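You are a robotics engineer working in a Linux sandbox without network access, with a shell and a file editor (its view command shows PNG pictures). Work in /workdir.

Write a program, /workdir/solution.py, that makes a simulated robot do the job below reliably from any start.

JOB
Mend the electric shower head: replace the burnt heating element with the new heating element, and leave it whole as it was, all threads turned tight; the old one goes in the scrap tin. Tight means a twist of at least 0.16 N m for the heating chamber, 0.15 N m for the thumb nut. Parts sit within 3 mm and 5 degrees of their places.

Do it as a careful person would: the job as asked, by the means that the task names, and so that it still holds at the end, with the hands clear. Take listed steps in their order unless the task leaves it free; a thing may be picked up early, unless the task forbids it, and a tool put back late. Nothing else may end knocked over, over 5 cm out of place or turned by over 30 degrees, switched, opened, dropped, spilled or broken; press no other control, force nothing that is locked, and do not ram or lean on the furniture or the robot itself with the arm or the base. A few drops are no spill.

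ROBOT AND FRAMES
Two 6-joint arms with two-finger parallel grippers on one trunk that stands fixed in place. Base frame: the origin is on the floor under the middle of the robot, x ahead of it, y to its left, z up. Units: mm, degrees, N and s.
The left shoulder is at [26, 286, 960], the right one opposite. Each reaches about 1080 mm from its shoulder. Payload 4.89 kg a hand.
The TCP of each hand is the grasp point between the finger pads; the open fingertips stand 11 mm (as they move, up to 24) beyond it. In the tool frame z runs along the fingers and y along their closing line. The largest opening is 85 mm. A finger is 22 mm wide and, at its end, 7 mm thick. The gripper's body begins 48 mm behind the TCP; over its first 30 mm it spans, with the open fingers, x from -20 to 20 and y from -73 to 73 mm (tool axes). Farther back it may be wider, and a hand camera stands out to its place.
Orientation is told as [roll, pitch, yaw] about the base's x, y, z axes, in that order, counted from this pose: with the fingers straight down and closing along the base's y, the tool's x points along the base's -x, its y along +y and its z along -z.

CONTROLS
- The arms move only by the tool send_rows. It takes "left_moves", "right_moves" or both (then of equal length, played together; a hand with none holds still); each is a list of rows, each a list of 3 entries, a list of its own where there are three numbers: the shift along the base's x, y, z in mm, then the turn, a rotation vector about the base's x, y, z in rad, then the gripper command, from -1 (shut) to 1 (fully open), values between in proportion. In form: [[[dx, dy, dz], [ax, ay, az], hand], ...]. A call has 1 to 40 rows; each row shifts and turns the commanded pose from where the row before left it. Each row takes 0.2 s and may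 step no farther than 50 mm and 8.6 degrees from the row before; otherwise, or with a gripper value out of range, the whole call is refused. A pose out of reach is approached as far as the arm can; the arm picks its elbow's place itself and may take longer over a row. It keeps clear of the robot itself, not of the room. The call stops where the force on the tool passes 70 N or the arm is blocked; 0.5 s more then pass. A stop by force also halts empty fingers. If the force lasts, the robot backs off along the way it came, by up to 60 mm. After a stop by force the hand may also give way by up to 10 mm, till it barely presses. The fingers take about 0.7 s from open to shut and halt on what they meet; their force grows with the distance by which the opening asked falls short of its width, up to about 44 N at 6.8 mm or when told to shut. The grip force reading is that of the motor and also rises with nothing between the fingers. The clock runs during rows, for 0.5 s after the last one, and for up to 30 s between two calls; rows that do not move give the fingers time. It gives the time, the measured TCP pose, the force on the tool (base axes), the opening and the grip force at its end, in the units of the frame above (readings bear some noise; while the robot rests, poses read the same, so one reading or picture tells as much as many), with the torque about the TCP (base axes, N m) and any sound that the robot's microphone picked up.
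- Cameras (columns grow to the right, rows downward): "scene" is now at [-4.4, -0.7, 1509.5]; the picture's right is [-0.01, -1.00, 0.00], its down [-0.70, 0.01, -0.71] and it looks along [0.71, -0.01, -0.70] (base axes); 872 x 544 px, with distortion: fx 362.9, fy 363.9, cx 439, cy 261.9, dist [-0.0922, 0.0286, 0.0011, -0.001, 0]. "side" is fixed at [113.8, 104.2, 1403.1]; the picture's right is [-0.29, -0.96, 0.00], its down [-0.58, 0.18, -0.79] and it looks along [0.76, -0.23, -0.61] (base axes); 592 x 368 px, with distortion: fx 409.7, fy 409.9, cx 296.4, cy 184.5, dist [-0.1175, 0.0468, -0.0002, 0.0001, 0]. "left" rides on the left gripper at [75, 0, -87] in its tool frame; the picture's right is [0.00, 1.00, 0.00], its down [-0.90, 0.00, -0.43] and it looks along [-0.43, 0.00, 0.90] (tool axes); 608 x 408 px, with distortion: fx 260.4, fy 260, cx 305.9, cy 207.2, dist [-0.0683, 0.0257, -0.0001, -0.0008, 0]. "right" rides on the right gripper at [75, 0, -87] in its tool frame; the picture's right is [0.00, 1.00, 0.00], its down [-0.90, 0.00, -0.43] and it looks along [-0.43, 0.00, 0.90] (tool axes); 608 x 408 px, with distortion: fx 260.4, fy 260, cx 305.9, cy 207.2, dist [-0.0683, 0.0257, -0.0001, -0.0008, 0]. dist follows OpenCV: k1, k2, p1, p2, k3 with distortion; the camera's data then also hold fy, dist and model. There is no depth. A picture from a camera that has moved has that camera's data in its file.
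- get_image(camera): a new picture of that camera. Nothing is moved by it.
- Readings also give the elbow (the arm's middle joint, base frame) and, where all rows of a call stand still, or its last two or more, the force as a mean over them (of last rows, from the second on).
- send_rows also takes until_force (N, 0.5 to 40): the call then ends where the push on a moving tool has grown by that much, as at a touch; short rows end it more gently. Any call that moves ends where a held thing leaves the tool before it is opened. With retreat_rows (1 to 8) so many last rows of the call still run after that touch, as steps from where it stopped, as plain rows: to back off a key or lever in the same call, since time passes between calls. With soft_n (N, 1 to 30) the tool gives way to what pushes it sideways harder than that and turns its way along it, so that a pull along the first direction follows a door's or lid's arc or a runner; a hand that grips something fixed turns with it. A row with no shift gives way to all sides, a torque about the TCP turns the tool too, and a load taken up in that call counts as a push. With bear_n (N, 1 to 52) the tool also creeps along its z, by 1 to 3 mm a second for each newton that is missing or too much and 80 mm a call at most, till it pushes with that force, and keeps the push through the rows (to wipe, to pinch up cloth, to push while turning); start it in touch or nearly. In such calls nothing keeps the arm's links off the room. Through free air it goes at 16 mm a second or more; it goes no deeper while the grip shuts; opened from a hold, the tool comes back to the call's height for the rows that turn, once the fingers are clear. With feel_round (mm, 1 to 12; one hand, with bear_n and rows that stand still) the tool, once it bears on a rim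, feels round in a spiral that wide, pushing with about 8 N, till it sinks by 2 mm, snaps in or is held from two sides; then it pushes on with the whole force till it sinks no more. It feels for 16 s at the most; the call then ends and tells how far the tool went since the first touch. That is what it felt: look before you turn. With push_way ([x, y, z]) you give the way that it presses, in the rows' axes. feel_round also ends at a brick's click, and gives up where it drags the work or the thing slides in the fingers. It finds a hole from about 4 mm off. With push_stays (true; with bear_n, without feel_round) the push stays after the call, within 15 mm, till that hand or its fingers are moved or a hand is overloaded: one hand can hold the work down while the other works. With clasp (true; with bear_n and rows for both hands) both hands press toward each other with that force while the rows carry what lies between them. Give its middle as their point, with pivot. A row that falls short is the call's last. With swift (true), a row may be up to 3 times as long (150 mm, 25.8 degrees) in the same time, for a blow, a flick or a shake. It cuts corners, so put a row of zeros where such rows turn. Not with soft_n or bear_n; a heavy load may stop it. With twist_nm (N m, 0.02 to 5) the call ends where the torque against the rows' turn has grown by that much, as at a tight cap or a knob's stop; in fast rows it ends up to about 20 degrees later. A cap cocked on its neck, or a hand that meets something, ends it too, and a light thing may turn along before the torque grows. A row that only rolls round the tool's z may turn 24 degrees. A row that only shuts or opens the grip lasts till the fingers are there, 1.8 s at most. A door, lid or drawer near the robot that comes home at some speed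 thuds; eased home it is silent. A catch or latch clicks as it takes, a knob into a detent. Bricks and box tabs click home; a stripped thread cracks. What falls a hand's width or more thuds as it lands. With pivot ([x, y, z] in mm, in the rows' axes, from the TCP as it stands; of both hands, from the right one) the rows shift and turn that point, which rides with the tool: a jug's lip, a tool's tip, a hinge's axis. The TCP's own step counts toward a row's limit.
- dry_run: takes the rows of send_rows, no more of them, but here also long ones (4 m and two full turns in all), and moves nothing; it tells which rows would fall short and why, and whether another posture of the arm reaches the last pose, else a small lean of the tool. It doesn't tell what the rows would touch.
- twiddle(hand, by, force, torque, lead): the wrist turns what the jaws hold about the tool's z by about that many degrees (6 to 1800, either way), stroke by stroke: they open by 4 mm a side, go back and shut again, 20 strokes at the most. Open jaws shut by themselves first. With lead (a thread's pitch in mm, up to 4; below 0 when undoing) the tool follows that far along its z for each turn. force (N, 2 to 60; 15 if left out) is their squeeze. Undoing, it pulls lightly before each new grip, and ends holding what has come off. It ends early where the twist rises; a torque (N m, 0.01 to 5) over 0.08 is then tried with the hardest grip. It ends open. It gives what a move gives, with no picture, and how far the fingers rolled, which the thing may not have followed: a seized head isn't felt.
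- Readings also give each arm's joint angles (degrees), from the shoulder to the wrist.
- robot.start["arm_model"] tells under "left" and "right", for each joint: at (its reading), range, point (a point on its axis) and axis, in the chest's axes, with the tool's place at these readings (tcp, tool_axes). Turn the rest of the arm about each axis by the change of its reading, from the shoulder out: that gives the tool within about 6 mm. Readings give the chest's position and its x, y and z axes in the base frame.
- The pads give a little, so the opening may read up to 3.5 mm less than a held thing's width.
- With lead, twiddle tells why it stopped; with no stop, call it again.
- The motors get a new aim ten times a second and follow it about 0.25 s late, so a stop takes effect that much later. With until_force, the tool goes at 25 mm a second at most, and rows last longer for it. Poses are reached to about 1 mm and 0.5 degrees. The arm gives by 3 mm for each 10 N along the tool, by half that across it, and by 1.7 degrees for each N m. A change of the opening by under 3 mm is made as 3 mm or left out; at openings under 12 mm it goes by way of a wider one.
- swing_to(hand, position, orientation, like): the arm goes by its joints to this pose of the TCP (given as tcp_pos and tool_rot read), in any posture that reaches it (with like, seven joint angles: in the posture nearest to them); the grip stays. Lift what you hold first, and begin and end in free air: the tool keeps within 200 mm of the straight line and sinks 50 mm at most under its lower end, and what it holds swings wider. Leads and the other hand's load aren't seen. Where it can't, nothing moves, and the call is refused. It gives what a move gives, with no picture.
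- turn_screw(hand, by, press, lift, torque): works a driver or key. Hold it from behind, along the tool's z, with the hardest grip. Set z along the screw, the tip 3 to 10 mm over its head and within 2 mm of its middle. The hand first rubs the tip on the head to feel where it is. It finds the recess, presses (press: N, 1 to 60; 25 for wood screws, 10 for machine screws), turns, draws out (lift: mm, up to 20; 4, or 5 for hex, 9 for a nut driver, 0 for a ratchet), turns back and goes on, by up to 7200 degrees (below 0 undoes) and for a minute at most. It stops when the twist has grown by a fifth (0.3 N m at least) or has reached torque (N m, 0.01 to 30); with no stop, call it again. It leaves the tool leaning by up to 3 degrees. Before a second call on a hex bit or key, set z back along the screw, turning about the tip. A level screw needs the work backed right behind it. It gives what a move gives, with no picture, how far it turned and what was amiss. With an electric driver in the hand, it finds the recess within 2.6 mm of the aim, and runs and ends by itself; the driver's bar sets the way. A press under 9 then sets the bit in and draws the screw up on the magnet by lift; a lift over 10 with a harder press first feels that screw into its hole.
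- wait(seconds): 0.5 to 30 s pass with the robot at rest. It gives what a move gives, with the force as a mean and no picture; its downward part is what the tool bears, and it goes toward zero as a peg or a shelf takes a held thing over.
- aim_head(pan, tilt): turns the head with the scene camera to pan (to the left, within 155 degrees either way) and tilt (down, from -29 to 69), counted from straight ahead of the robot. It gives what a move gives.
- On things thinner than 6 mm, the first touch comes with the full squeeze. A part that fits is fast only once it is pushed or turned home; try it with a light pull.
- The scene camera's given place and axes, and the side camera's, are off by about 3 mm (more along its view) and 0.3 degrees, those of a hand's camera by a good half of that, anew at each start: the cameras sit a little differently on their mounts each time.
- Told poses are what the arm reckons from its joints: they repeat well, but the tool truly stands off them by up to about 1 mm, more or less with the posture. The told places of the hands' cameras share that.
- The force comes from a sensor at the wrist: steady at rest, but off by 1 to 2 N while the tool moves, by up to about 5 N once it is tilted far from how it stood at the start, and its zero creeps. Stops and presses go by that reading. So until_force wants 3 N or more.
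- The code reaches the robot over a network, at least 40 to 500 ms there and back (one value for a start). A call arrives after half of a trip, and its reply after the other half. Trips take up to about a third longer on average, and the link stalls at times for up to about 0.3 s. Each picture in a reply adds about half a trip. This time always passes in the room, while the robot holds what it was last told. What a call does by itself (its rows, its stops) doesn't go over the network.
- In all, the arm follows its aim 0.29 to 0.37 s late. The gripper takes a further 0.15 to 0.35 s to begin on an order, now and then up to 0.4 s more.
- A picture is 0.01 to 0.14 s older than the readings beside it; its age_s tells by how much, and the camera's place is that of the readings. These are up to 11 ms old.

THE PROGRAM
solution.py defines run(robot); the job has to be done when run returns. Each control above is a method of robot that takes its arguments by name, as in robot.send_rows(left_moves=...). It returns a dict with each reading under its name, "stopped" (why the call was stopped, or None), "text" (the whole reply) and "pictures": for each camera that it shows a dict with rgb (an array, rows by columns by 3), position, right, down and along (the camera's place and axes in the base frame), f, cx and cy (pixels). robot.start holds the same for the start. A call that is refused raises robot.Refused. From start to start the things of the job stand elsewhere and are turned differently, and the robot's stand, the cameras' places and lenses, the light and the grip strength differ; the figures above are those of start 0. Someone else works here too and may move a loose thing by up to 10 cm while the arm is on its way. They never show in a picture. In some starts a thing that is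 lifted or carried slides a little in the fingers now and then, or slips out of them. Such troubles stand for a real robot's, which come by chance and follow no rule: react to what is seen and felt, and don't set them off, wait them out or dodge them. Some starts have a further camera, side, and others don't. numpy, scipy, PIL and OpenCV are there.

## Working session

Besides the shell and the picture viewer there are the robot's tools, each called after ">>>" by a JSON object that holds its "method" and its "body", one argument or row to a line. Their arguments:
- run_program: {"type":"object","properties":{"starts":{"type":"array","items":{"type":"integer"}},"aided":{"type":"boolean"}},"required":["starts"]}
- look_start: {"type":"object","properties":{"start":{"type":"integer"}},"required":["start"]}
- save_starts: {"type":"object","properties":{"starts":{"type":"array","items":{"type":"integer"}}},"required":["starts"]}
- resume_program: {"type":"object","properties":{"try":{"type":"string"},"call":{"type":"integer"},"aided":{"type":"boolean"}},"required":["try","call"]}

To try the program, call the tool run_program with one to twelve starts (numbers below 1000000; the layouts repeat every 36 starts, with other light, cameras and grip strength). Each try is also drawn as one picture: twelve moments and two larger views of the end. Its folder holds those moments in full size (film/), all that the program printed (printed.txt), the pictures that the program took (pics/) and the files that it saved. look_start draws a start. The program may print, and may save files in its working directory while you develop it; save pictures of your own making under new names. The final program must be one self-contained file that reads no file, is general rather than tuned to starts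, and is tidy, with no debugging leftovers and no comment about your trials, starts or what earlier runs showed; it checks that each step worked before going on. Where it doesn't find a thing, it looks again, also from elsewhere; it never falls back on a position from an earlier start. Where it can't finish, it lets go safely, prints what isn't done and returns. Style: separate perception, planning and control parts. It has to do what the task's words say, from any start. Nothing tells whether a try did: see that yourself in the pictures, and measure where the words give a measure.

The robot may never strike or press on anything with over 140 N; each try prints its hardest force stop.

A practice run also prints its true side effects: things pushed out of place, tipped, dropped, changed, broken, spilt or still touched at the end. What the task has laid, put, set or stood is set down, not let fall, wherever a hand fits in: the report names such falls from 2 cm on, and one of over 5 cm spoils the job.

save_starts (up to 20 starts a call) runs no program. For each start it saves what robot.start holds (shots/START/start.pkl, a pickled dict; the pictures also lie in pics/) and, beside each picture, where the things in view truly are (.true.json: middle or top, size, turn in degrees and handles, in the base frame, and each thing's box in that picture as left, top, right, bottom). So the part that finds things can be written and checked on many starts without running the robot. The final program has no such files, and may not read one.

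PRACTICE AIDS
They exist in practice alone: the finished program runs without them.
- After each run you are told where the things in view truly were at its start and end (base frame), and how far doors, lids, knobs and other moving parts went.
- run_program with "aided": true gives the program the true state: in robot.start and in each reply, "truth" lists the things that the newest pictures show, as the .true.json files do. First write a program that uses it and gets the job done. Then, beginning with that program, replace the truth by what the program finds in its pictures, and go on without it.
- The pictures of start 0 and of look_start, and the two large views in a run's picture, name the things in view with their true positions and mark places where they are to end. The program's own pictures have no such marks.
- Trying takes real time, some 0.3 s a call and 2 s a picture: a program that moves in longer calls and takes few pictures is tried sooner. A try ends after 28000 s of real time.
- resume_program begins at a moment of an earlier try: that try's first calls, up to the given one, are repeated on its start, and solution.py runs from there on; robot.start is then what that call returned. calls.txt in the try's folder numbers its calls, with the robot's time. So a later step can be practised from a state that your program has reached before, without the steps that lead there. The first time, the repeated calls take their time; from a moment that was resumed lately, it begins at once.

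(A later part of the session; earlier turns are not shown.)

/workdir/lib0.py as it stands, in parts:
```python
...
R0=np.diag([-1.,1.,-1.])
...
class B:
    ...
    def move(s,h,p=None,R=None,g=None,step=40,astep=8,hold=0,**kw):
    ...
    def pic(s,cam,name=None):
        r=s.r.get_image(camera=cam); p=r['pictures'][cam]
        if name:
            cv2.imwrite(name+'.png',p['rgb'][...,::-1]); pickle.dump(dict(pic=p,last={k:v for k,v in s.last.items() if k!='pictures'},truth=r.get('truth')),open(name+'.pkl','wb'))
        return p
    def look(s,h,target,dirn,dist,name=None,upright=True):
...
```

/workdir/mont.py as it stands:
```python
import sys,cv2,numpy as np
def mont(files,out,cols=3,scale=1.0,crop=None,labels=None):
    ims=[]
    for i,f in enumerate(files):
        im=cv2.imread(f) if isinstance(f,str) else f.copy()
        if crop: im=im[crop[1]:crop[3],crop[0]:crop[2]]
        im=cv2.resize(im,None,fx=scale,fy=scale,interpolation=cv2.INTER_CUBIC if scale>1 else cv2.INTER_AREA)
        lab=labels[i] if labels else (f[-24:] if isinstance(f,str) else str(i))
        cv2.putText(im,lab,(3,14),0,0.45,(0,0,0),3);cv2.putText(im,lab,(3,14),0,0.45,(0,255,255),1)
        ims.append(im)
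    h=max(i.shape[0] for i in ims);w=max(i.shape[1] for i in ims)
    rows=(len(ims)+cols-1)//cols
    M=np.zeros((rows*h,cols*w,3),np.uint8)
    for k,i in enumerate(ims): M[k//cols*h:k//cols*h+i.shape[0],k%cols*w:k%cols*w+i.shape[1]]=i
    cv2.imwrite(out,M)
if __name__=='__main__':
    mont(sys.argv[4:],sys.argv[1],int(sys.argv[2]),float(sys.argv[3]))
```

>>> {"method": "run_program", "body": {
  "starts": [1],
  "aided": true
}}

```text
start 1: the program ran to its end; ended at 13 s after 15 calls; force stops 0; side effects: none; picture: runs/003_start1/film.png
truly, at the start (base frame, mm): shower body middle [652.0, -88.0, 765.0], turned 8.0 degrees; spray face middle [668.0, -86.0, 814.0], turned 8.0 degrees; seal ring middle [668.0, -86.0, 842.0], turned 8.0 degrees; new heating element middle [618.0, 138.0, 775.0], turned -52.0 degrees; thumb nut middle [668.0, -86.0, 853.0], turned 8.0 degrees; scrap tin top [990.0, -245.0, 744.0], turned -53.0 degrees; spares block middle [618.0, 138.0, 750.0], turned -52.0 degrees; woven napkin middle [570.0, 460.0, 768.0], its own corners [[625.0, 475.0, 765.0], [527.0, 453.0, 740.0], [583.0, 377.0, 740.0], [668.0, 491.0, 740.0]], 23% lying open
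truly, at the end (base frame, mm): shower body middle [652.0, -88.0, 765.0], turned 8.0 degrees; spray face middle [668.0, -86.0, 814.0], turned 8.0 degrees; seal ring middle [668.0, -86.0, 842.0], turned 8.0 degrees; new heating element middle [618.0, 138.0, 775.0], turned -52.0 degrees; thumb nut middle [668.0, -86.0, 853.0], turned 8.0 degrees; scrap tin top [990.0, -245.0, 744.0], turned -53.0 degrees; leaflet middle [984.0, 160.0, 873.0], turned -27.0 degrees; spares block middle [618.0, 138.0, 750.0], turned -52.0 degrees; woven napkin middle [570.0, 460.0, 768.0], its own corners [[625.0, 475.0, 765.0], [527.0, 453.0, 740.0], [583.0, 377.0, 740.0], [668.0, 491.0, 740.0]], 23% lying open; scrap tin middle [990.0, -245.0, 756.0], turned -53.0 degrees
woven napkin': {'name': 'woven napkin', 'centre': [570.0, 460.0, 768.0], 'corners': [[495.0, 437.0, 777.0], [628.0, 372.0, 768.0], [674.0, 506.0, 740.0], [558.0, 534.0, 784.0]], 'top_z': 820.0, 'own_corners': [[625.0, 475.0, 765.0], [527.0, 453.0, 740.0], [583.0, 377.0, 740.0], [668.0, 491.0, 740.0]], 'lies_open': 0.23}}
move left t 1.6 p [600.2, 150.2, 1149.6] r [0.0, 0.0, 0.0] F [-0.3, 0.4, -0.3] T [-0.08, -0.06, -0.01] w 85.1 gf 0.0 j [13.7, 13.2, 0.0, 74.2, 87.4, 90.0, 13.7] STOP None
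move left t 4.1 p [886.8, 30.3, 1005.3] r [0.0, -34.0, 49.1] F [-0.5, 0.3, -0.8] T [-0.01, -0.15, -0.08] w 85.1 gf 0.1 j [25.0, 67.1, 0.0, 13.8, 91.4, 122.5, 71.1] STOP None
move left t 6.0 p [869.8, 178.3, 999.5] r [-0.3, -34.1, 49.2] F [-0.1, 0.4, -1.3] T [0.04, -0.1, -0.04] w 85.1 gf 0.1 j [15.8, 46.3, 0.0, 55.7, 118.2, 120.4, 60.5] STOP None
move left t 7.7 p [945.1, 112.6, 998.1] r [0.1, -33.9, 48.6] F [-1.8, 0.0, -1.4] T [0.07, -0.3, -0.13] w 85.1 gf 0.0 j [18.6, 73.4, 0.0, 3.0, 90.9, 121.0, 63.1] STOP None
move left t 8.8 p [945.0, 111.8, 998.3] r [0.0, -33.9, 48.6] F [-0.6, 0.0, -0.7] T [0.04, -0.11, -0.06] w 85.1 gf 0.1 j [18.6, 73.8, 0.0, 2.1, 90.5, 121.0, 63.2] STOP None
move left t 9.9 p [946.1, 109.8, 995.6] r [-0.2, -34.0, 48.6] F [-1.0, 0.2, -0.9] T [0.02, -0.17, -0.09] w 85.1 gf 0.1 j [18.7, 74.5, 0.0, 1.2, 90.4, 121.0, 63.2] STOP None
move left t 11.4 p [924.6, 73.6, 904.4] r [-0.3, -34.2, 49.4] F [-0.4, 0.0, -0.3] T [0.01, -0.08, -0.04] w 85.1 gf 0.0 j [21.5, 69.2, 0.0, 25.0, 107.0, 122.0, 67.1] STOP None
move left t 12.8 p [841.4, 145.6, 904.1] r [0.1, -33.8, 48.9] F [-0.1, -0.2, -1.5] T [0.12, -0.12, -0.02] w 85.1 gf 0.2 j [18.7, 49.1, 0.0, 64.6, 127.8, 121.0, 63.7] STOP None
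time: 12.8
left_tcp_pos: [841.4, 145.6, 904.1]
left_tool_rot: [0.1, -33.8, 48.9]
left_wrist_force: [-0.1, -0.2, -1.5]
left_ft_torque: [0.12, -0.12, -0.02]
left_gripper_width: 85.1
left_finger_force: 0.2
left_joint angles: [18.7, 49.1, 0.0, 64.6, 127.8, 121.0, 63.7]
left_elbow: [362.0, 310.0, 1238.0]
right_tcp_pos: [571.7, -349.6, 1094.8]
right_tool_rot: [0.0, 0.1, 0.0]
right_wrist_force: [-0.1, 0.0, -0.1]
right_ft_torque: [0.01, -0.01, 0.01]
right_gripper_width: 85.1
right_finger_force: 0.1
right_joint angles: [-7.2, 1.3, 0.0, 95.7, 96.9, 90.0, -7.2]
right_elbow: [71.0, -413.9, 1385.0]
left joints allow a turn about the tool's z of: [230.0, -110.0]
chest position: [0.0, 0.2, 960.0]
chest axes: [[1.0, 0.0002, 0.0], [-0.0002, 1.0, 0.0], [0.0, 0.0, 1.0]]
head pan, tilt: [-0.3, 45.9]
```

```bash
cd /workdir; ls -R runs/003_start1; head -c 600 runs/003_start1/printed.txt; cat runs/003_start1/calls.txt; cd runs/003_start1; f=$(find . -name 'leaf_*.png' | sort); python3 /workdir/mont.py /workdir/v/a.png 3 1.0 $f
```

```text
runs/003_start1:
calls.txt
film
film.png
leaf_0.pkl
leaf_0.png
leaf_1.pkl
leaf_1.png
leaf_2.pkl
leaf_2.png
leaf_3.pkl
leaf_3.png
leaf_4.pkl
leaf_4.png
leaf_5.pkl
leaf_5.png
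leaf_all.pkl
leaf_all.png
pics
printed.txt
solution.py

runs/003_start1/film:
00_0s.png
01_0s.png
02_6s.png
03_6s.png
04_6s.png
05_6s.png
06_11s.png
07_11s.png
08_11s.png
09_11s.png
10_13s.png
11_13s.png

runs/003_start1/pics:
000_left.json
000_left.png
000_right.json
000_right.png
000_scene.json
000_scene.png
000_side.json
000_side.png
003_left.json
003_left.png
006_left.json
006_left.png
008_left.json
008_left.png
010_left.json
010_left.png
012_left.json
012_left.png
015_left.json
015_left.png
017_left.json
017_left.png
['Refused', 'start']
{'shower body': {'name': 'shower body', 'centre': [652.0, -88.0, 765.0], 'size': [180.0, 98.0, 50.0], 'yaw': 8.0, 'tilt': 0, 'foot_top_z': [740.0, 790.0]}, 'spray face': {'name': 'spray face', 'centre': [668.0, -86.0, 814.0], 'size': [100.0, 98.0, 48.0], 'yaw': 8.0, 'tilt': 0, 'foot_top_z': [790.0, 838.0]}, 'seal ring': {'name': 'seal ring', 'centre': [668.0, -86.0, 842.0], 'size': [23.0, 22.0, 8.0], 'yaw': 8.0, 'tilt': 0, 'foot_top_z': [838.0, 846.0]}, 'new heating element': {'name': 'new heating element', 'centre': [618.0, 138.0, 775.0], 'size': [25.0, 25.0, 53.0], 'yaw'1 1.6 s send_rows
2 4.1 s send_rows
3 4.2 s get_image
4 6.0 s send_rows
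5 6.0 s get_image
6 7.7 s send_rows
7 7.8 s get_image
8 8.8 s send_rows
9 8.9 s get_image
10 9.9 s send_rows
11 10.0 s get_image
12 11.4 s send_rows
13 11.4 s get_image
14 12.8 s send_rows
15 12.9 s get_image
```

View /workdir/v/a.png

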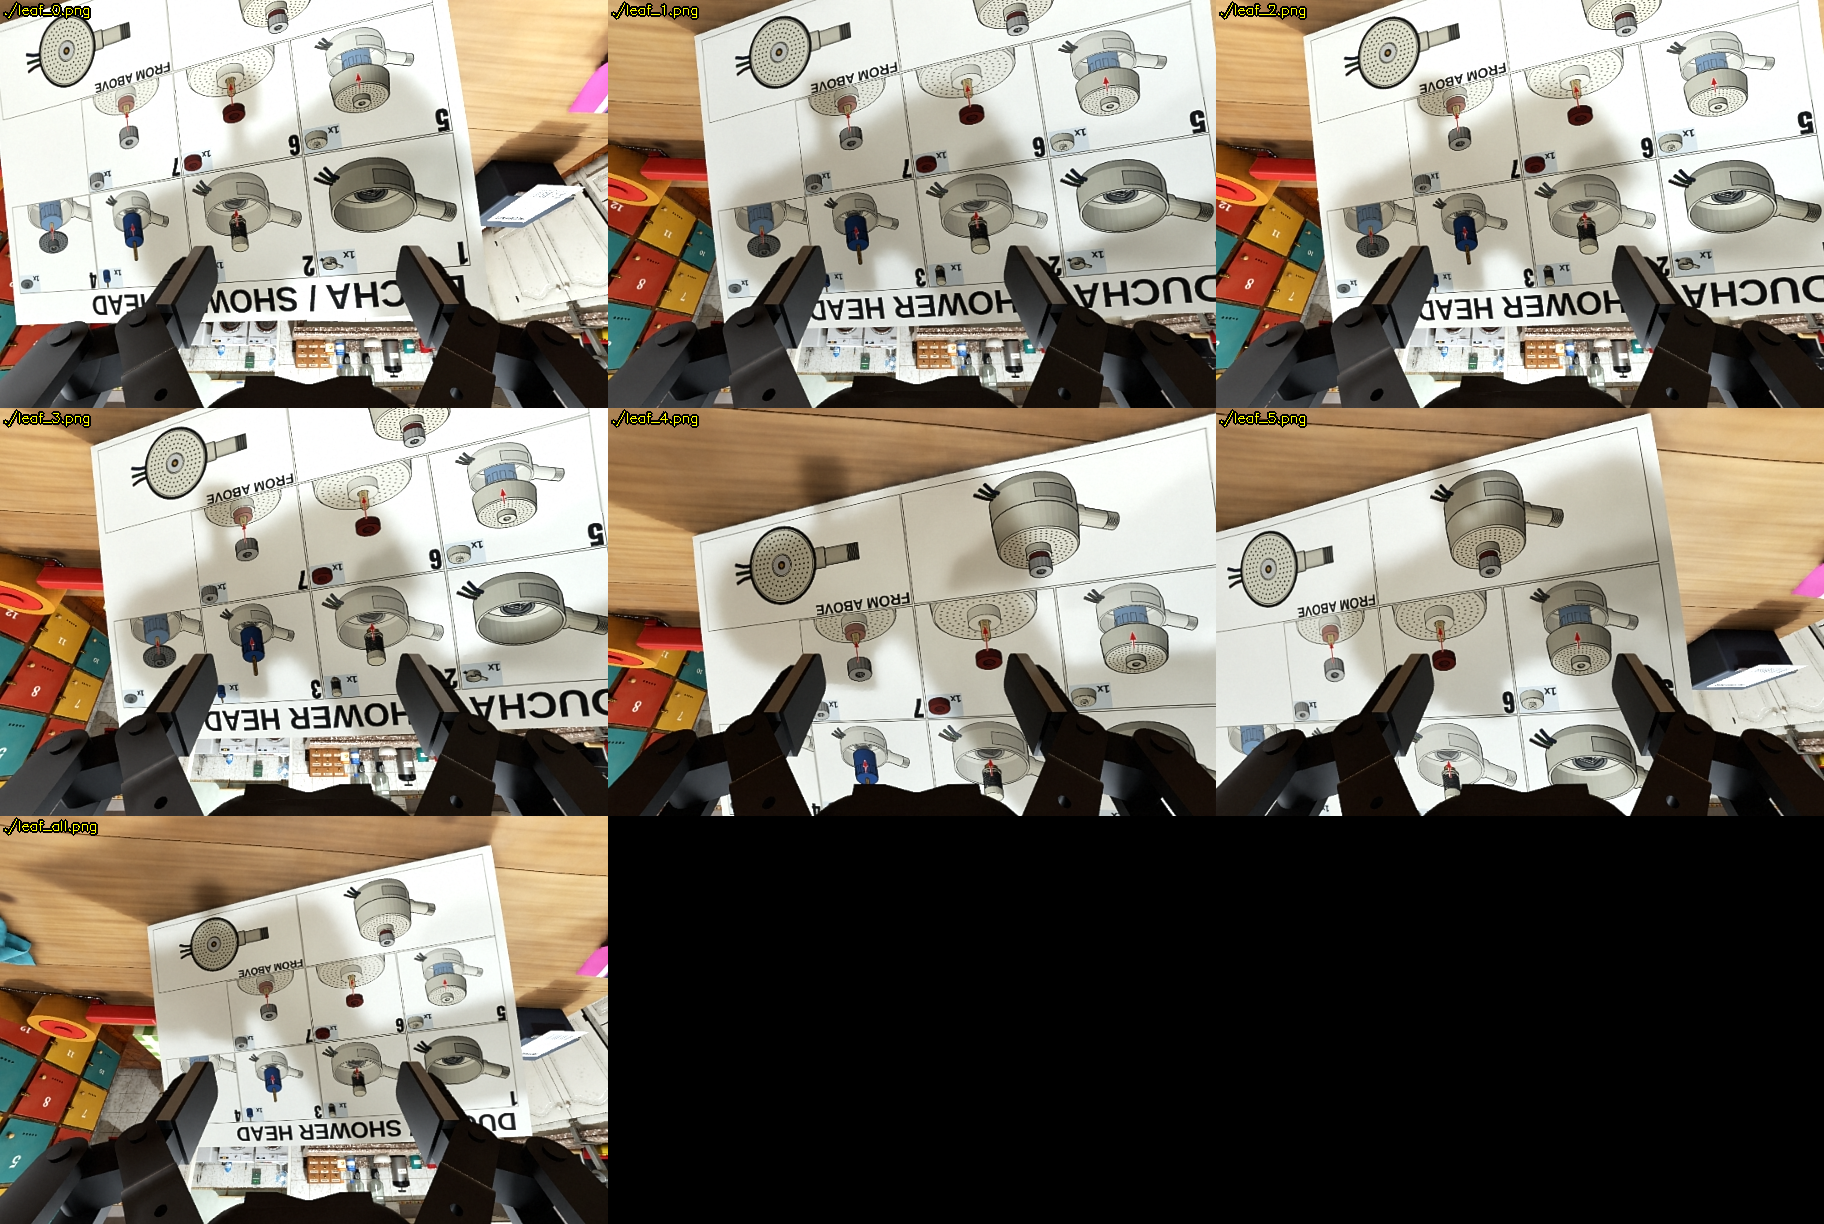

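```bash
cd /workdir; python3 -c "
import cv2,numpy as np
a=cv2.imread('runs/003_start1/leaf_0.png')[::-1,::-1][110:408,120:608]
b=cv2.imread('runs/003_start1/leaf_4.png')[::-1,::-1][70:368,20:508]
cv2.imwrite('v/a.png',cv2.resize(np.vstack([a,b]),None,fx=3,fy=3,interpolation=cv2.INTER_LANCZOS4))"
```

```text
(no output)
```

View /workdir/v/a.png

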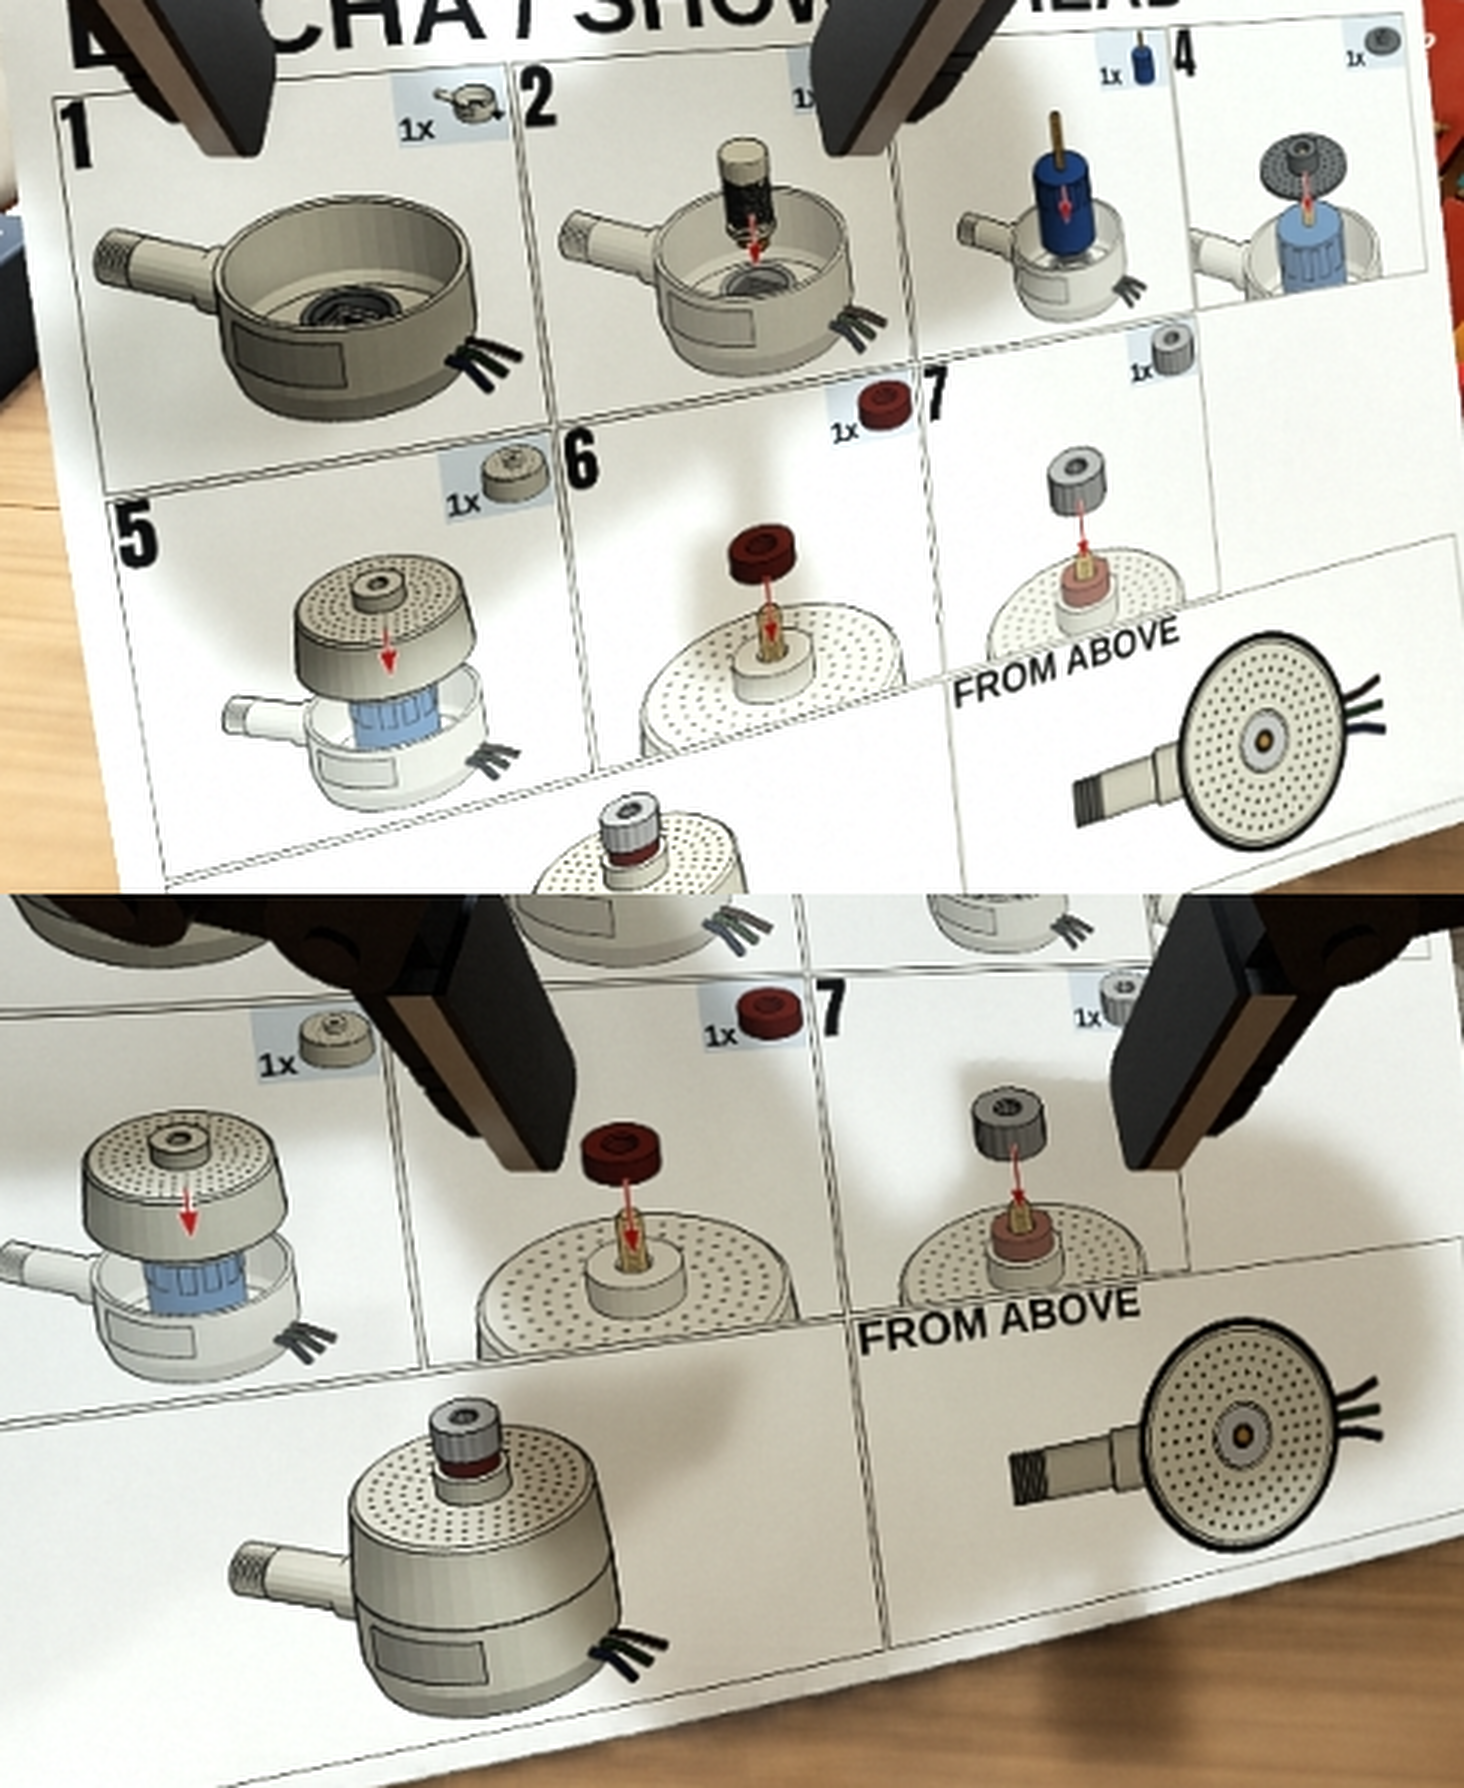

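```bash
cd /workdir; cat lib0.py > solution.py; cat >> solution.py <<'E'
def run(robot):
    b=B(robot)
    s=np.array([668,-86,800.]); e=np.array([618,138,780.])
    b.move('left',[500,350,1100])
    def dr(az,el): return [np.cos(np.radians(az))*np.cos(np.radians(el)),np.sin(np.radians(az))*np.cos(np.radians(el)),-np.sin(np.radians(el))]
    b.move('right',[668,-86,960],R0); b.pic('right','s_0')
    b.move('right',[668,-86,890],R0); b.pic('right','s_1')
    b.move('right',[600,-200,960],R0)
    b.look('right',s+[0,0,10],dr(90,20),200,'s_2')
    b.look('right',s+[0,0,30],dr(60,25),170,'s_3')
    b.move('right',[600,-250,1000])
    b.move('right',[600,-300,1050],R0)
    b.move('left',[618,138,900],R0); b.pic('left','e_0')
    b.move('left',[618,138,830],R0); b.pic('left','e_1')
    b.move('left',[618,138,790],R0); b.pic('left','e_2')
    b.move('left',[618,138,900],R0)
    b.look('left',e,dr(0,25),140,'e_3')
    b.look('left',e,dr(-45,25),140,'e_4')
    b.look('left',e,dr(-90,25),140,'e_5')
E
```

```text
(no output)
```

>>> {"method": "run_program", "body": {
  "starts": [1],
  "aided": true
}}

```text
start 1: the program ran to its end; ended at 29 s after 25 calls; force stops 0; side effects: none; picture: runs/004_start1/film.png
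truly, at the start (base frame, mm): shower body middle [652.0, -88.0, 765.0], turned 8.0 degrees; spray face middle [668.0, -86.0, 814.0], turned 8.0 degrees; seal ring middle [668.0, -86.0, 842.0], turned 8.0 degrees; new heating element middle [618.0, 138.0, 775.0], turned -52.0 degrees; thumb nut middle [668.0, -86.0, 853.0], turned 8.0 degrees; scrap tin top [990.0, -245.0, 744.0], turned -53.0 degrees; spares block middle [618.0, 138.0, 750.0], turned -52.0 degrees; woven napkin middle [570.0, 460.0, 768.0], its own corners [[625.0, 475.0, 765.0], [527.0, 453.0, 740.0], [583.0, 377.0, 740.0], [668.0, 491.0, 740.0]], 23% lying open
truly, at the end (base frame, mm): shower body middle [652.0, -88.0, 765.0], turned 8.0 degrees; spray face middle [668.0, -86.0, 814.0], turned 8.0 degrees; seal ring middle [668.0, -86.0, 842.0], turned 8.0 degrees; new heating element middle [618.0, 138.0, 775.0], turned -52.0 degrees; thumb nut middle [668.0, -86.0, 853.0], turned 8.0 degrees; scrap tin top [990.0, -245.0, 744.0], turned -53.0 degrees; spares block middle [618.0, 138.0, 750.0], turned -52.0 degrees; woven napkin middle [570.0, 460.0, 768.0], its own corners [[625.0, 475.0, 765.0], [527.0, 453.0, 740.0], [583.0, 377.0, 740.0], [668.0, 491.0, 740.0]], 23% lying open; leaflet middle [984.0, 160.0, 873.0], turned -27.0 degrees
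T [-0.05, -0.01, 0.0] w 85.1 gf 0.0 j [-8.5, -8.9, 0.0, 104.5, 95.6, 89.8, -8.5] STOP None
move right t 4.5 p [667.7, -85.9, 959.8] r [-0.1, 0.0, 0.0] F [-0.3, 0.2, 0.1] T [-0.01, -0.05, 0.01] w 85.1 gf 0.1 j [17.7, 29.6, 0.0, 79.4, 108.9, 90.1, 17.7] STOP None
move right t 5.8 p [667.9, -86.1, 890.2] r [0.0, 0.0, 0.0] F [0.0, -0.2, 0.4] T [0.04, -0.01, 0.02] w 85.1 gf 0.0 j [17.7, 33.4, 0.0, 84.4, 117.7, 90.0, 17.7] STOP None
move right t 7.4 p [600.0, -200.3, 959.5] r [0.1, -0.1, 0.0] F [-0.1, 0.2, 0.0] T [-0.02, 0.01, 0.0] w 85.1 gf 0.1 j [8.8, 15.4, 0.0, 100.0, 115.5, 89.9, 8.8] STOP None
move right t 10.8 p [667.9, -160.1, 868.9] r [0.0, -44.4, 89.9] F [0.6, 0.5, 1.0] T [-0.18, 0.06, 0.14] w 85.1 gf 0.1 j [-4.1, 31.2, 0.0, 103.3, 130.6, 45.8, -95.6] STOP None
move right t 12.5 p [647.0, -121.3, 882.1] r [0.0, -39.2, 60.1] F [0.3, -0.1, -0.2] T [0.06, 0.02, 0.13] w 85.1 gf 0.0 j [3.5, 26.7, 0.0, 115.9, 166.8, 58.1, -49.5] STOP None
move right t 14.4 p [600.0, -249.4, 1000.2] r [0.1, -39.4, 60.0] F [0.6, -0.1, -0.3] T [0.05, 0.06, 0.14] w 85.1 gf 0.0 j [-12.1, 3.4, 0.0, 121.0, 138.4, 52.8, -67.5] STOP None
move right t 16.9 p [599.8, -299.4, 1049.9] r [0.1, 0.0, 0.1] F [-0.2, 0.1, -0.1] T [0.0, -0.03, -0.01] w 85.1 gf 0.0 j [-1.5, 7.5, 0.0, 95.7, 103.2, 89.9, -1.6] STOP None
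move left t 19.3 p [617.7, 138.2, 900.7] r [0.1, 0.1, 0.0] F [0.4, -0.2, 0.0] T [0.0, 0.06, -0.01] w 85.1 gf 0.0 j [14.5, 24.5, 0.0, 96.9, 121.2, 90.1, 14.5] STOP None
move left t 20.6 p [618.2, 138.1, 829.3] r [0.0, 0.0, 0.0] F [0.4, 0.4, 0.5] T [-0.06, 0.05, 0.0] w 85.1 gf 0.1 j [14.4, 30.2, 0.0, 100.5, 130.7, 90.0, 14.4] STOP None
move left t 21.7 p [618.1, 138.1, 790.1] r [0.0, 0.1, 0.0] F [-0.5, 0.3, 1.3] T [-0.05, -0.09, 0.0] w 85.1 gf 0.1 j [14.4, 33.9, 0.0, 101.8, 135.6, 90.0, 14.5] STOP None
move left t 23.2 p [617.9, 137.7, 900.4] r [-0.1, -0.3, 0.0] F [-0.1, -0.2, -0.2] T [0.02, -0.03, 0.0] w 85.1 gf 0.0 j [14.4, 24.4, 0.0, 97.2, 121.9, 90.0, 14.4] STOP None
move left t 24.9 p [604.3, 138.3, 819.2] r [-0.3, -39.2, 0.0] F [1.0, 0.9, 1.0] T [-0.11, 0.18, -0.09] w 85.1 gf 0.1 j [19.5, 34.4, 0.0, 124.2, 196.2, 101.9, 15.3] STOP None
move left t 27.1 p [608.6, 148.2, 820.2] r [0.1, -39.9, -44.9] F [1.2, 1.0, 1.5] T [-0.04, 0.23, -0.16] w 85.1 gf 0.1 j [3.7, 32.1, 0.0, 127.4, 191.7, 65.1, -33.9] STOP None
move left t 29.1 p [618.8, 152.0, 819.4] r [0.1, -39.3, -90.0] F [0.5, -0.2, 2.1] T [0.19, 0.07, -0.07] w 85.1 gf 0.0 j [-2.0, 31.2, 0.0, 112.1, 141.8, 50.8, -92.5] STOP None
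```

```bash
cd /workdir/runs/004_start1; python3 /workdir/mont.py /workdir/v/a.png 2 1.5 s_?.png;  python3 -c "
import sys; sys.path.insert(0,'/workdir')
from mont import mont
mont(['e_%d.png'%i for i in range(6)],'/workdir/v/b.png',3,2.6,(200,120,420,340))"
```

```text
(no output)
```

View /workdir/v/a.png

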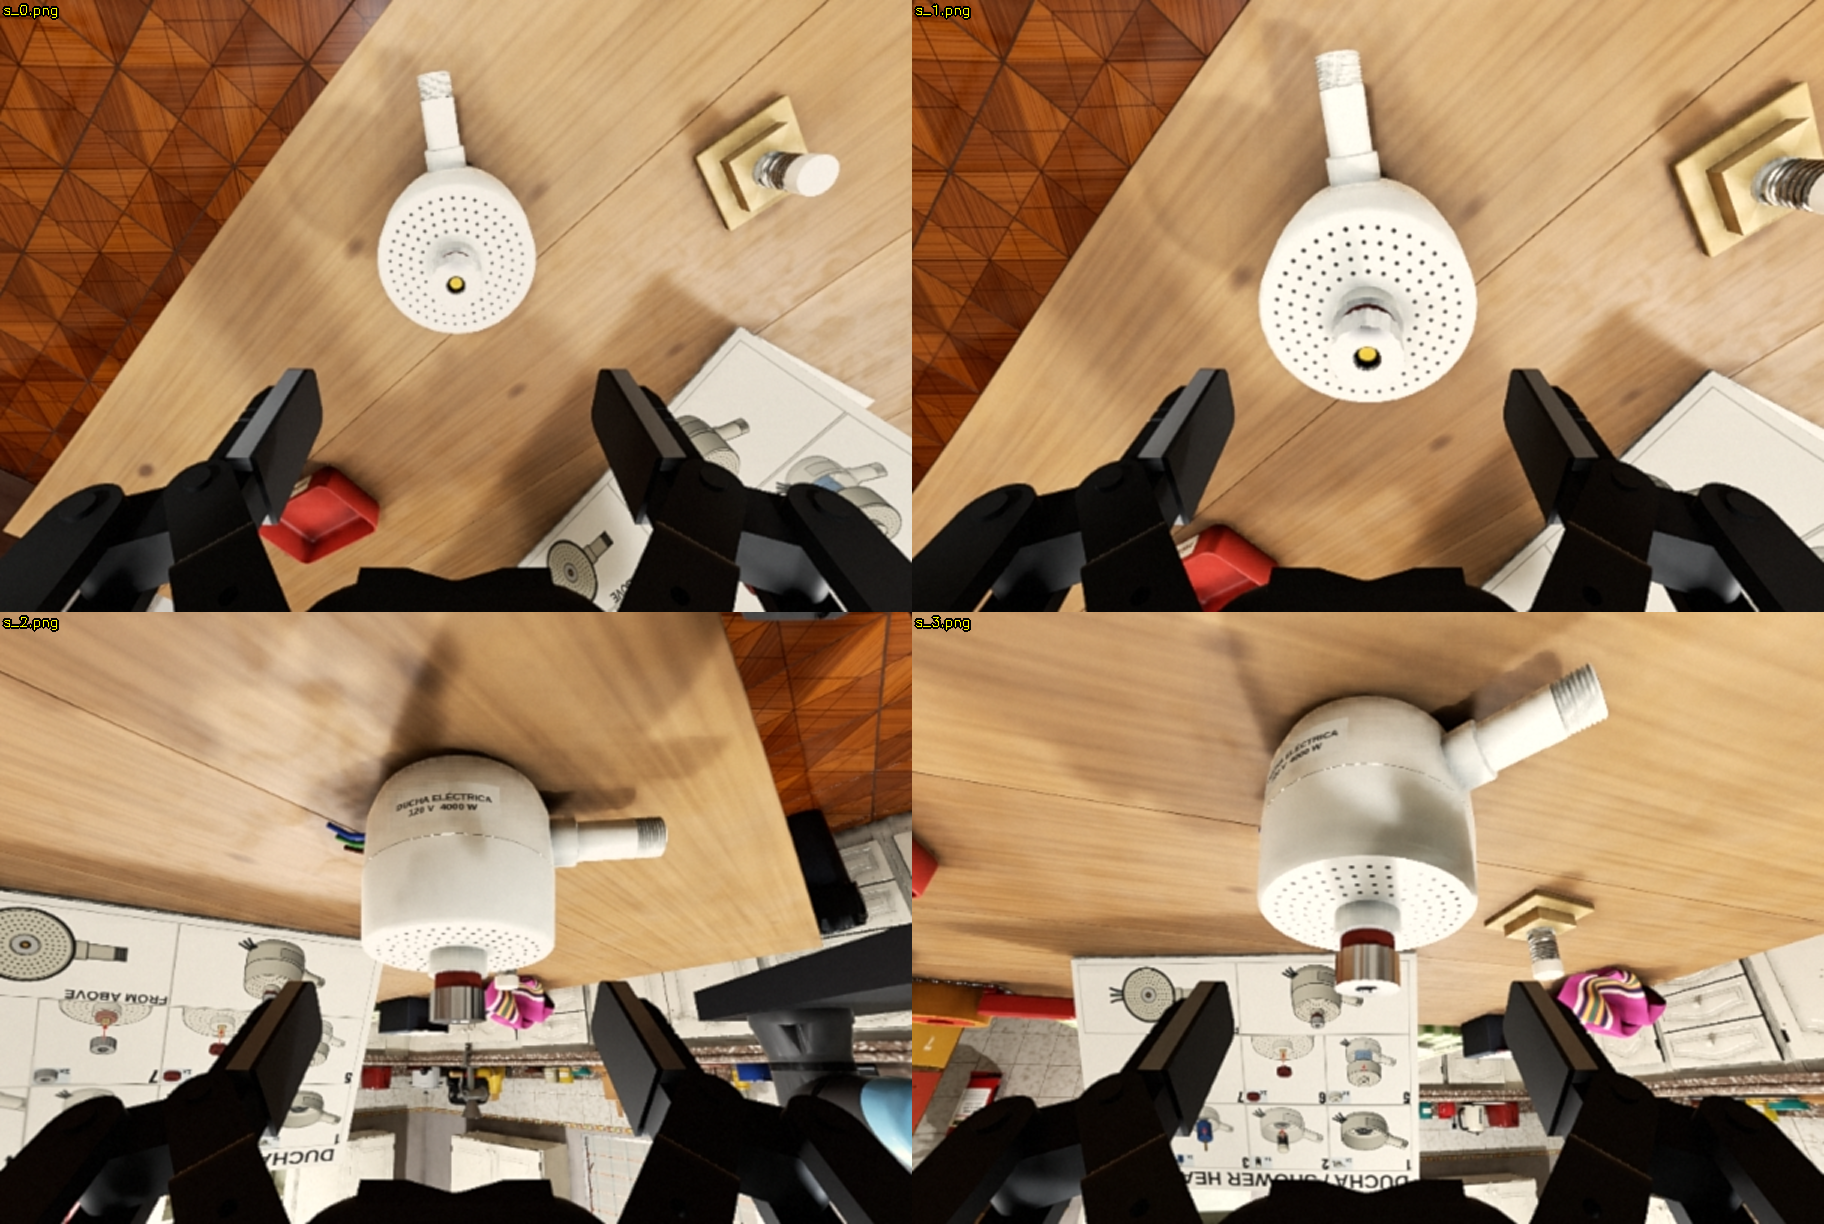

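View /workdir/v/b.png

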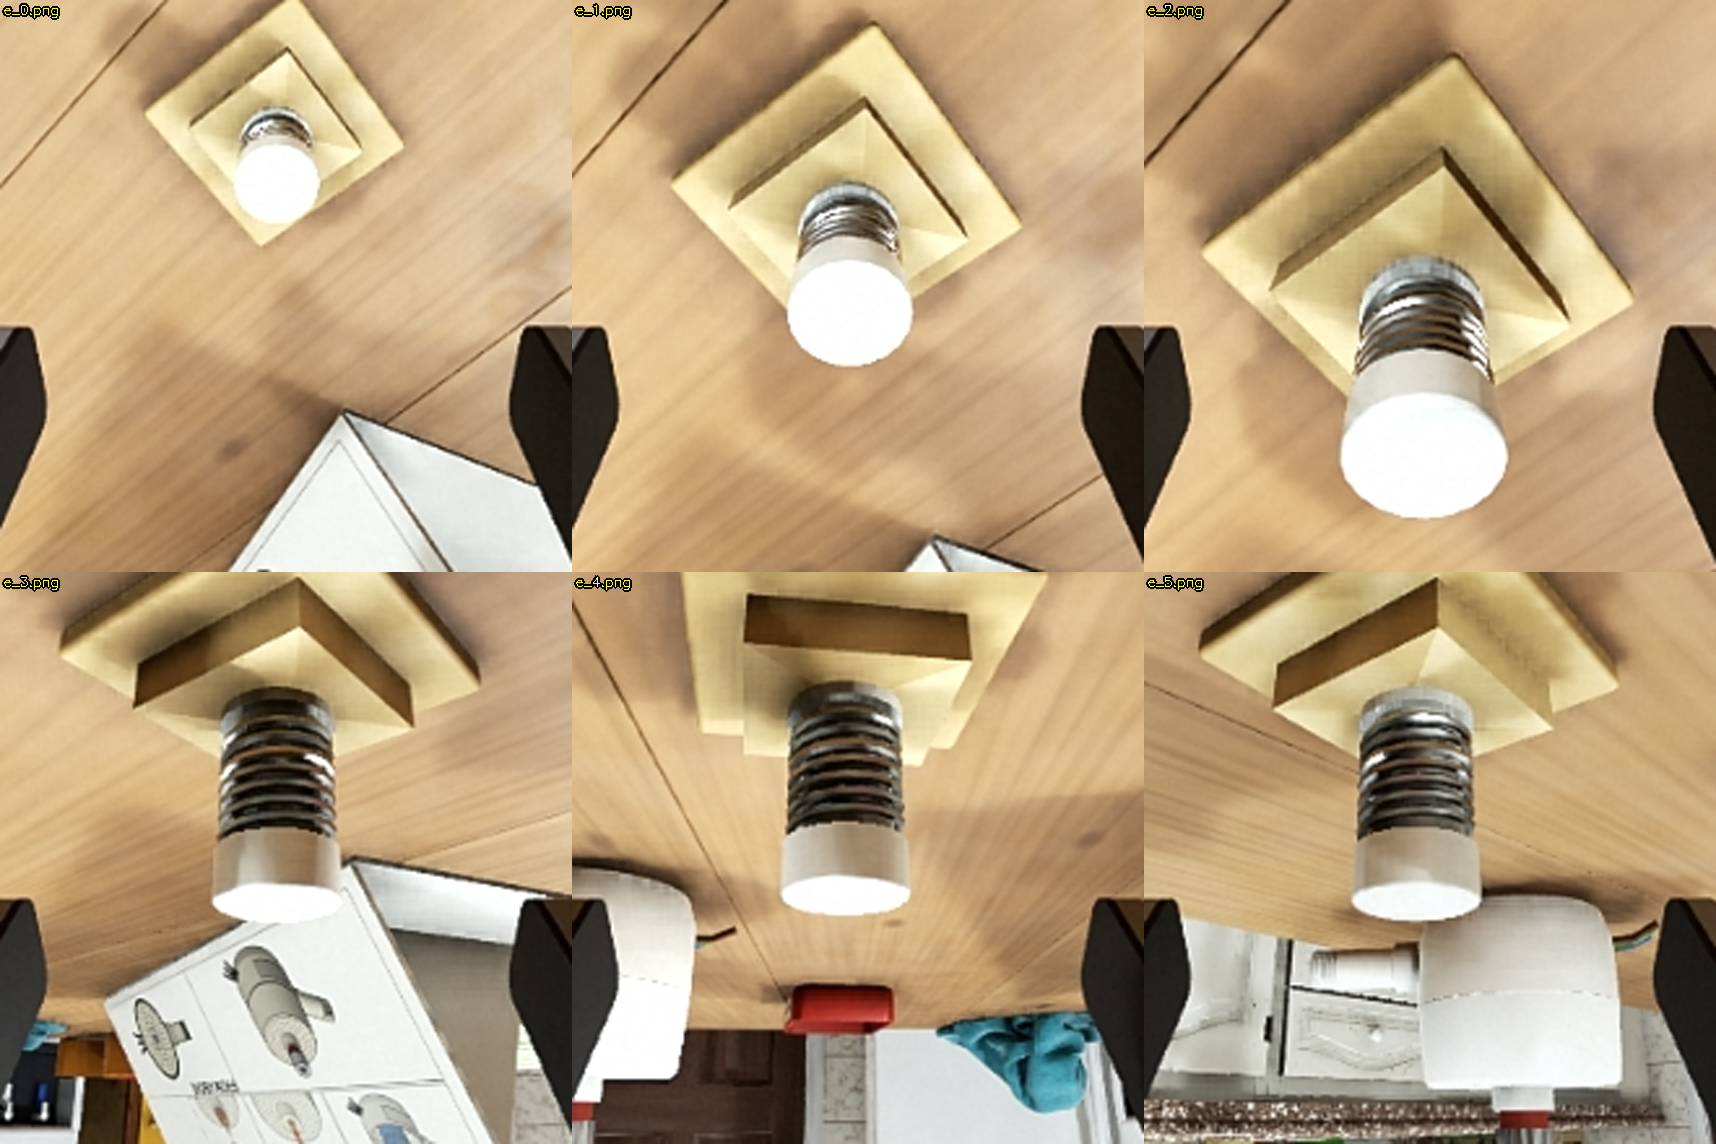

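```bash
cd /workdir; cat > cam.py <<'E'
import numpy as np, cv2, pickle
def project(p,X):
    X=np.asarray(X,float); d=X-p['position']
    z=d@p['along']; x=d@p['right']/z; y=d@p['down']/z
    k1,k2,p1,p2,k3=p['dist']; r=x*x+y*y; s=1+r*(k1+r*(k2+r*k3))
    return np.stack([p['cx']+p['f']*(x*s+2*p1*x*y+p2*(r+2*x*x)),p['cy']+p['fy']*(y*s+p1*(r+2*y*y)+2*p2*x*y)],-1)
def rays(p,uv):
    K=np.array([[p['f'],0,p['cx']],[0,p['fy'],p['cy']],[0,0,1]])
    n=cv2.undistortPointsIter(np.asarray(uv,float).reshape(-1,1,2),K,np.array(p['dist'],float),None,None,(3,30,1e-8)).reshape(-1,2)
    d=n[:,:1]*p['right']+n[:,1:]*p['down']+p['along']
    return d/np.linalg.norm(d,axis=1,keepdims=True)
def onz(p,uv,z):
    d=rays(p,uv); return p['position']+d*((z-p['position'][2])/d[:,2:3])
def load(f): return pickle.load(open(f,'rb'))['pic']
def circle(c,r,z,n=60):
    a=np.linspace(0,2*np.pi,n); return np.stack([c[0]+r*np.cos(a),c[1]+r*np.sin(a),np.full(n,z)],1)
def overlay(p,curves,sc=3,box=None):
    im=cv2.resize(p['rgb'][...,::-1],None,fx=sc,fy=sc,interpolation=cv2.INTER_CUBIC)
    for c in curves:
        uv=(project(p,c)+.5)*sc-.5
        cv2.polylines(im,[np.round(uv*16).astype(np.int32)],False,(0,255,0),1,cv2.LINE_AA,4)
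    if box: im=im[box[1]*sc:box[3]*sc,box[0]*sc:box[2]*sc]
    return im
def elev(p,c,u,span=(-120,120),zs=(735,870),res=0.2):
    """picture resampled on the vertical plane through c along u"""
    a=np.arange(span[0],span[1],res); z=np.arange(zs[1],zs[0],-res)
    X=np.zeros((len(z),len(a),3)); X[...,0]=c[0]+a*u[0]; X[...,1]=c[1]+a*u[1]; X[...,2]=z[:,None]
    uv=project(p,X).astype(np.float32)
    im=cv2.remap(p['rgb'][...,::-1].copy(),uv[...,0],uv[...,1],cv2.INTER_CUBIC)
    for zz in range(int(zs[0]/10+1)*10,zs[1],10):
        y=int((zs[1]-zz)/res); im[y,::6]=(0,255,0); cv2.putText(im,str(zz),(0,y),0,.4,(255,0,0),1)
    for aa in range(int(span[0]/10)*10,span[1],10):
        x=int((aa-span[0])/res); im[::6,x]=(0,255,0); cv2.putText(im,str(aa),(x,10),0,.35,(255,0,0),1)
    return im
def plan(p,c,z,half=60,res=0.2,grid=True):
    a=np.arange(-half,half,res)
    X=np.zeros((len(a),len(a),3)); X[...,0]=c[0]+a[None,:]; X[...,1]=c[1]-a[:,None]; X[...,2]=z
    uv=project(p,X).astype(np.float32)
    im=cv2.remap(p['rgb'][...,::-1].copy(),uv[...,0],uv[...,1],cv2.INTER_CUBIC)
    if grid:
      for aa in range(-int(half/10)*10,half,10):
        x=int((aa+half)/res); im[::6,x]=(0,255,0); im[x,::6]=(0,255,0); cv2.putText(im,str(aa),(x,10),0,.35,(255,0,0),1)
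    return im
E
python3 -c "
from cam import *
u=np.array([np.cos(np.radians(8)),np.sin(np.radians(8))])
a=elev(load('runs/004_start1/s_2.pkl'),(668,-86),u)
b=plan(load('runs/004_start1/s_1.pkl'),(668,-86),828,60)
c=plan(load('runs/004_start1/s_1.pkl'),(668,-86),770,120,0.4)
cv2.imwrite('v/a.png',np.vstack([a,np.hstack([b,c])]))
"
```

```text
(no output)
```

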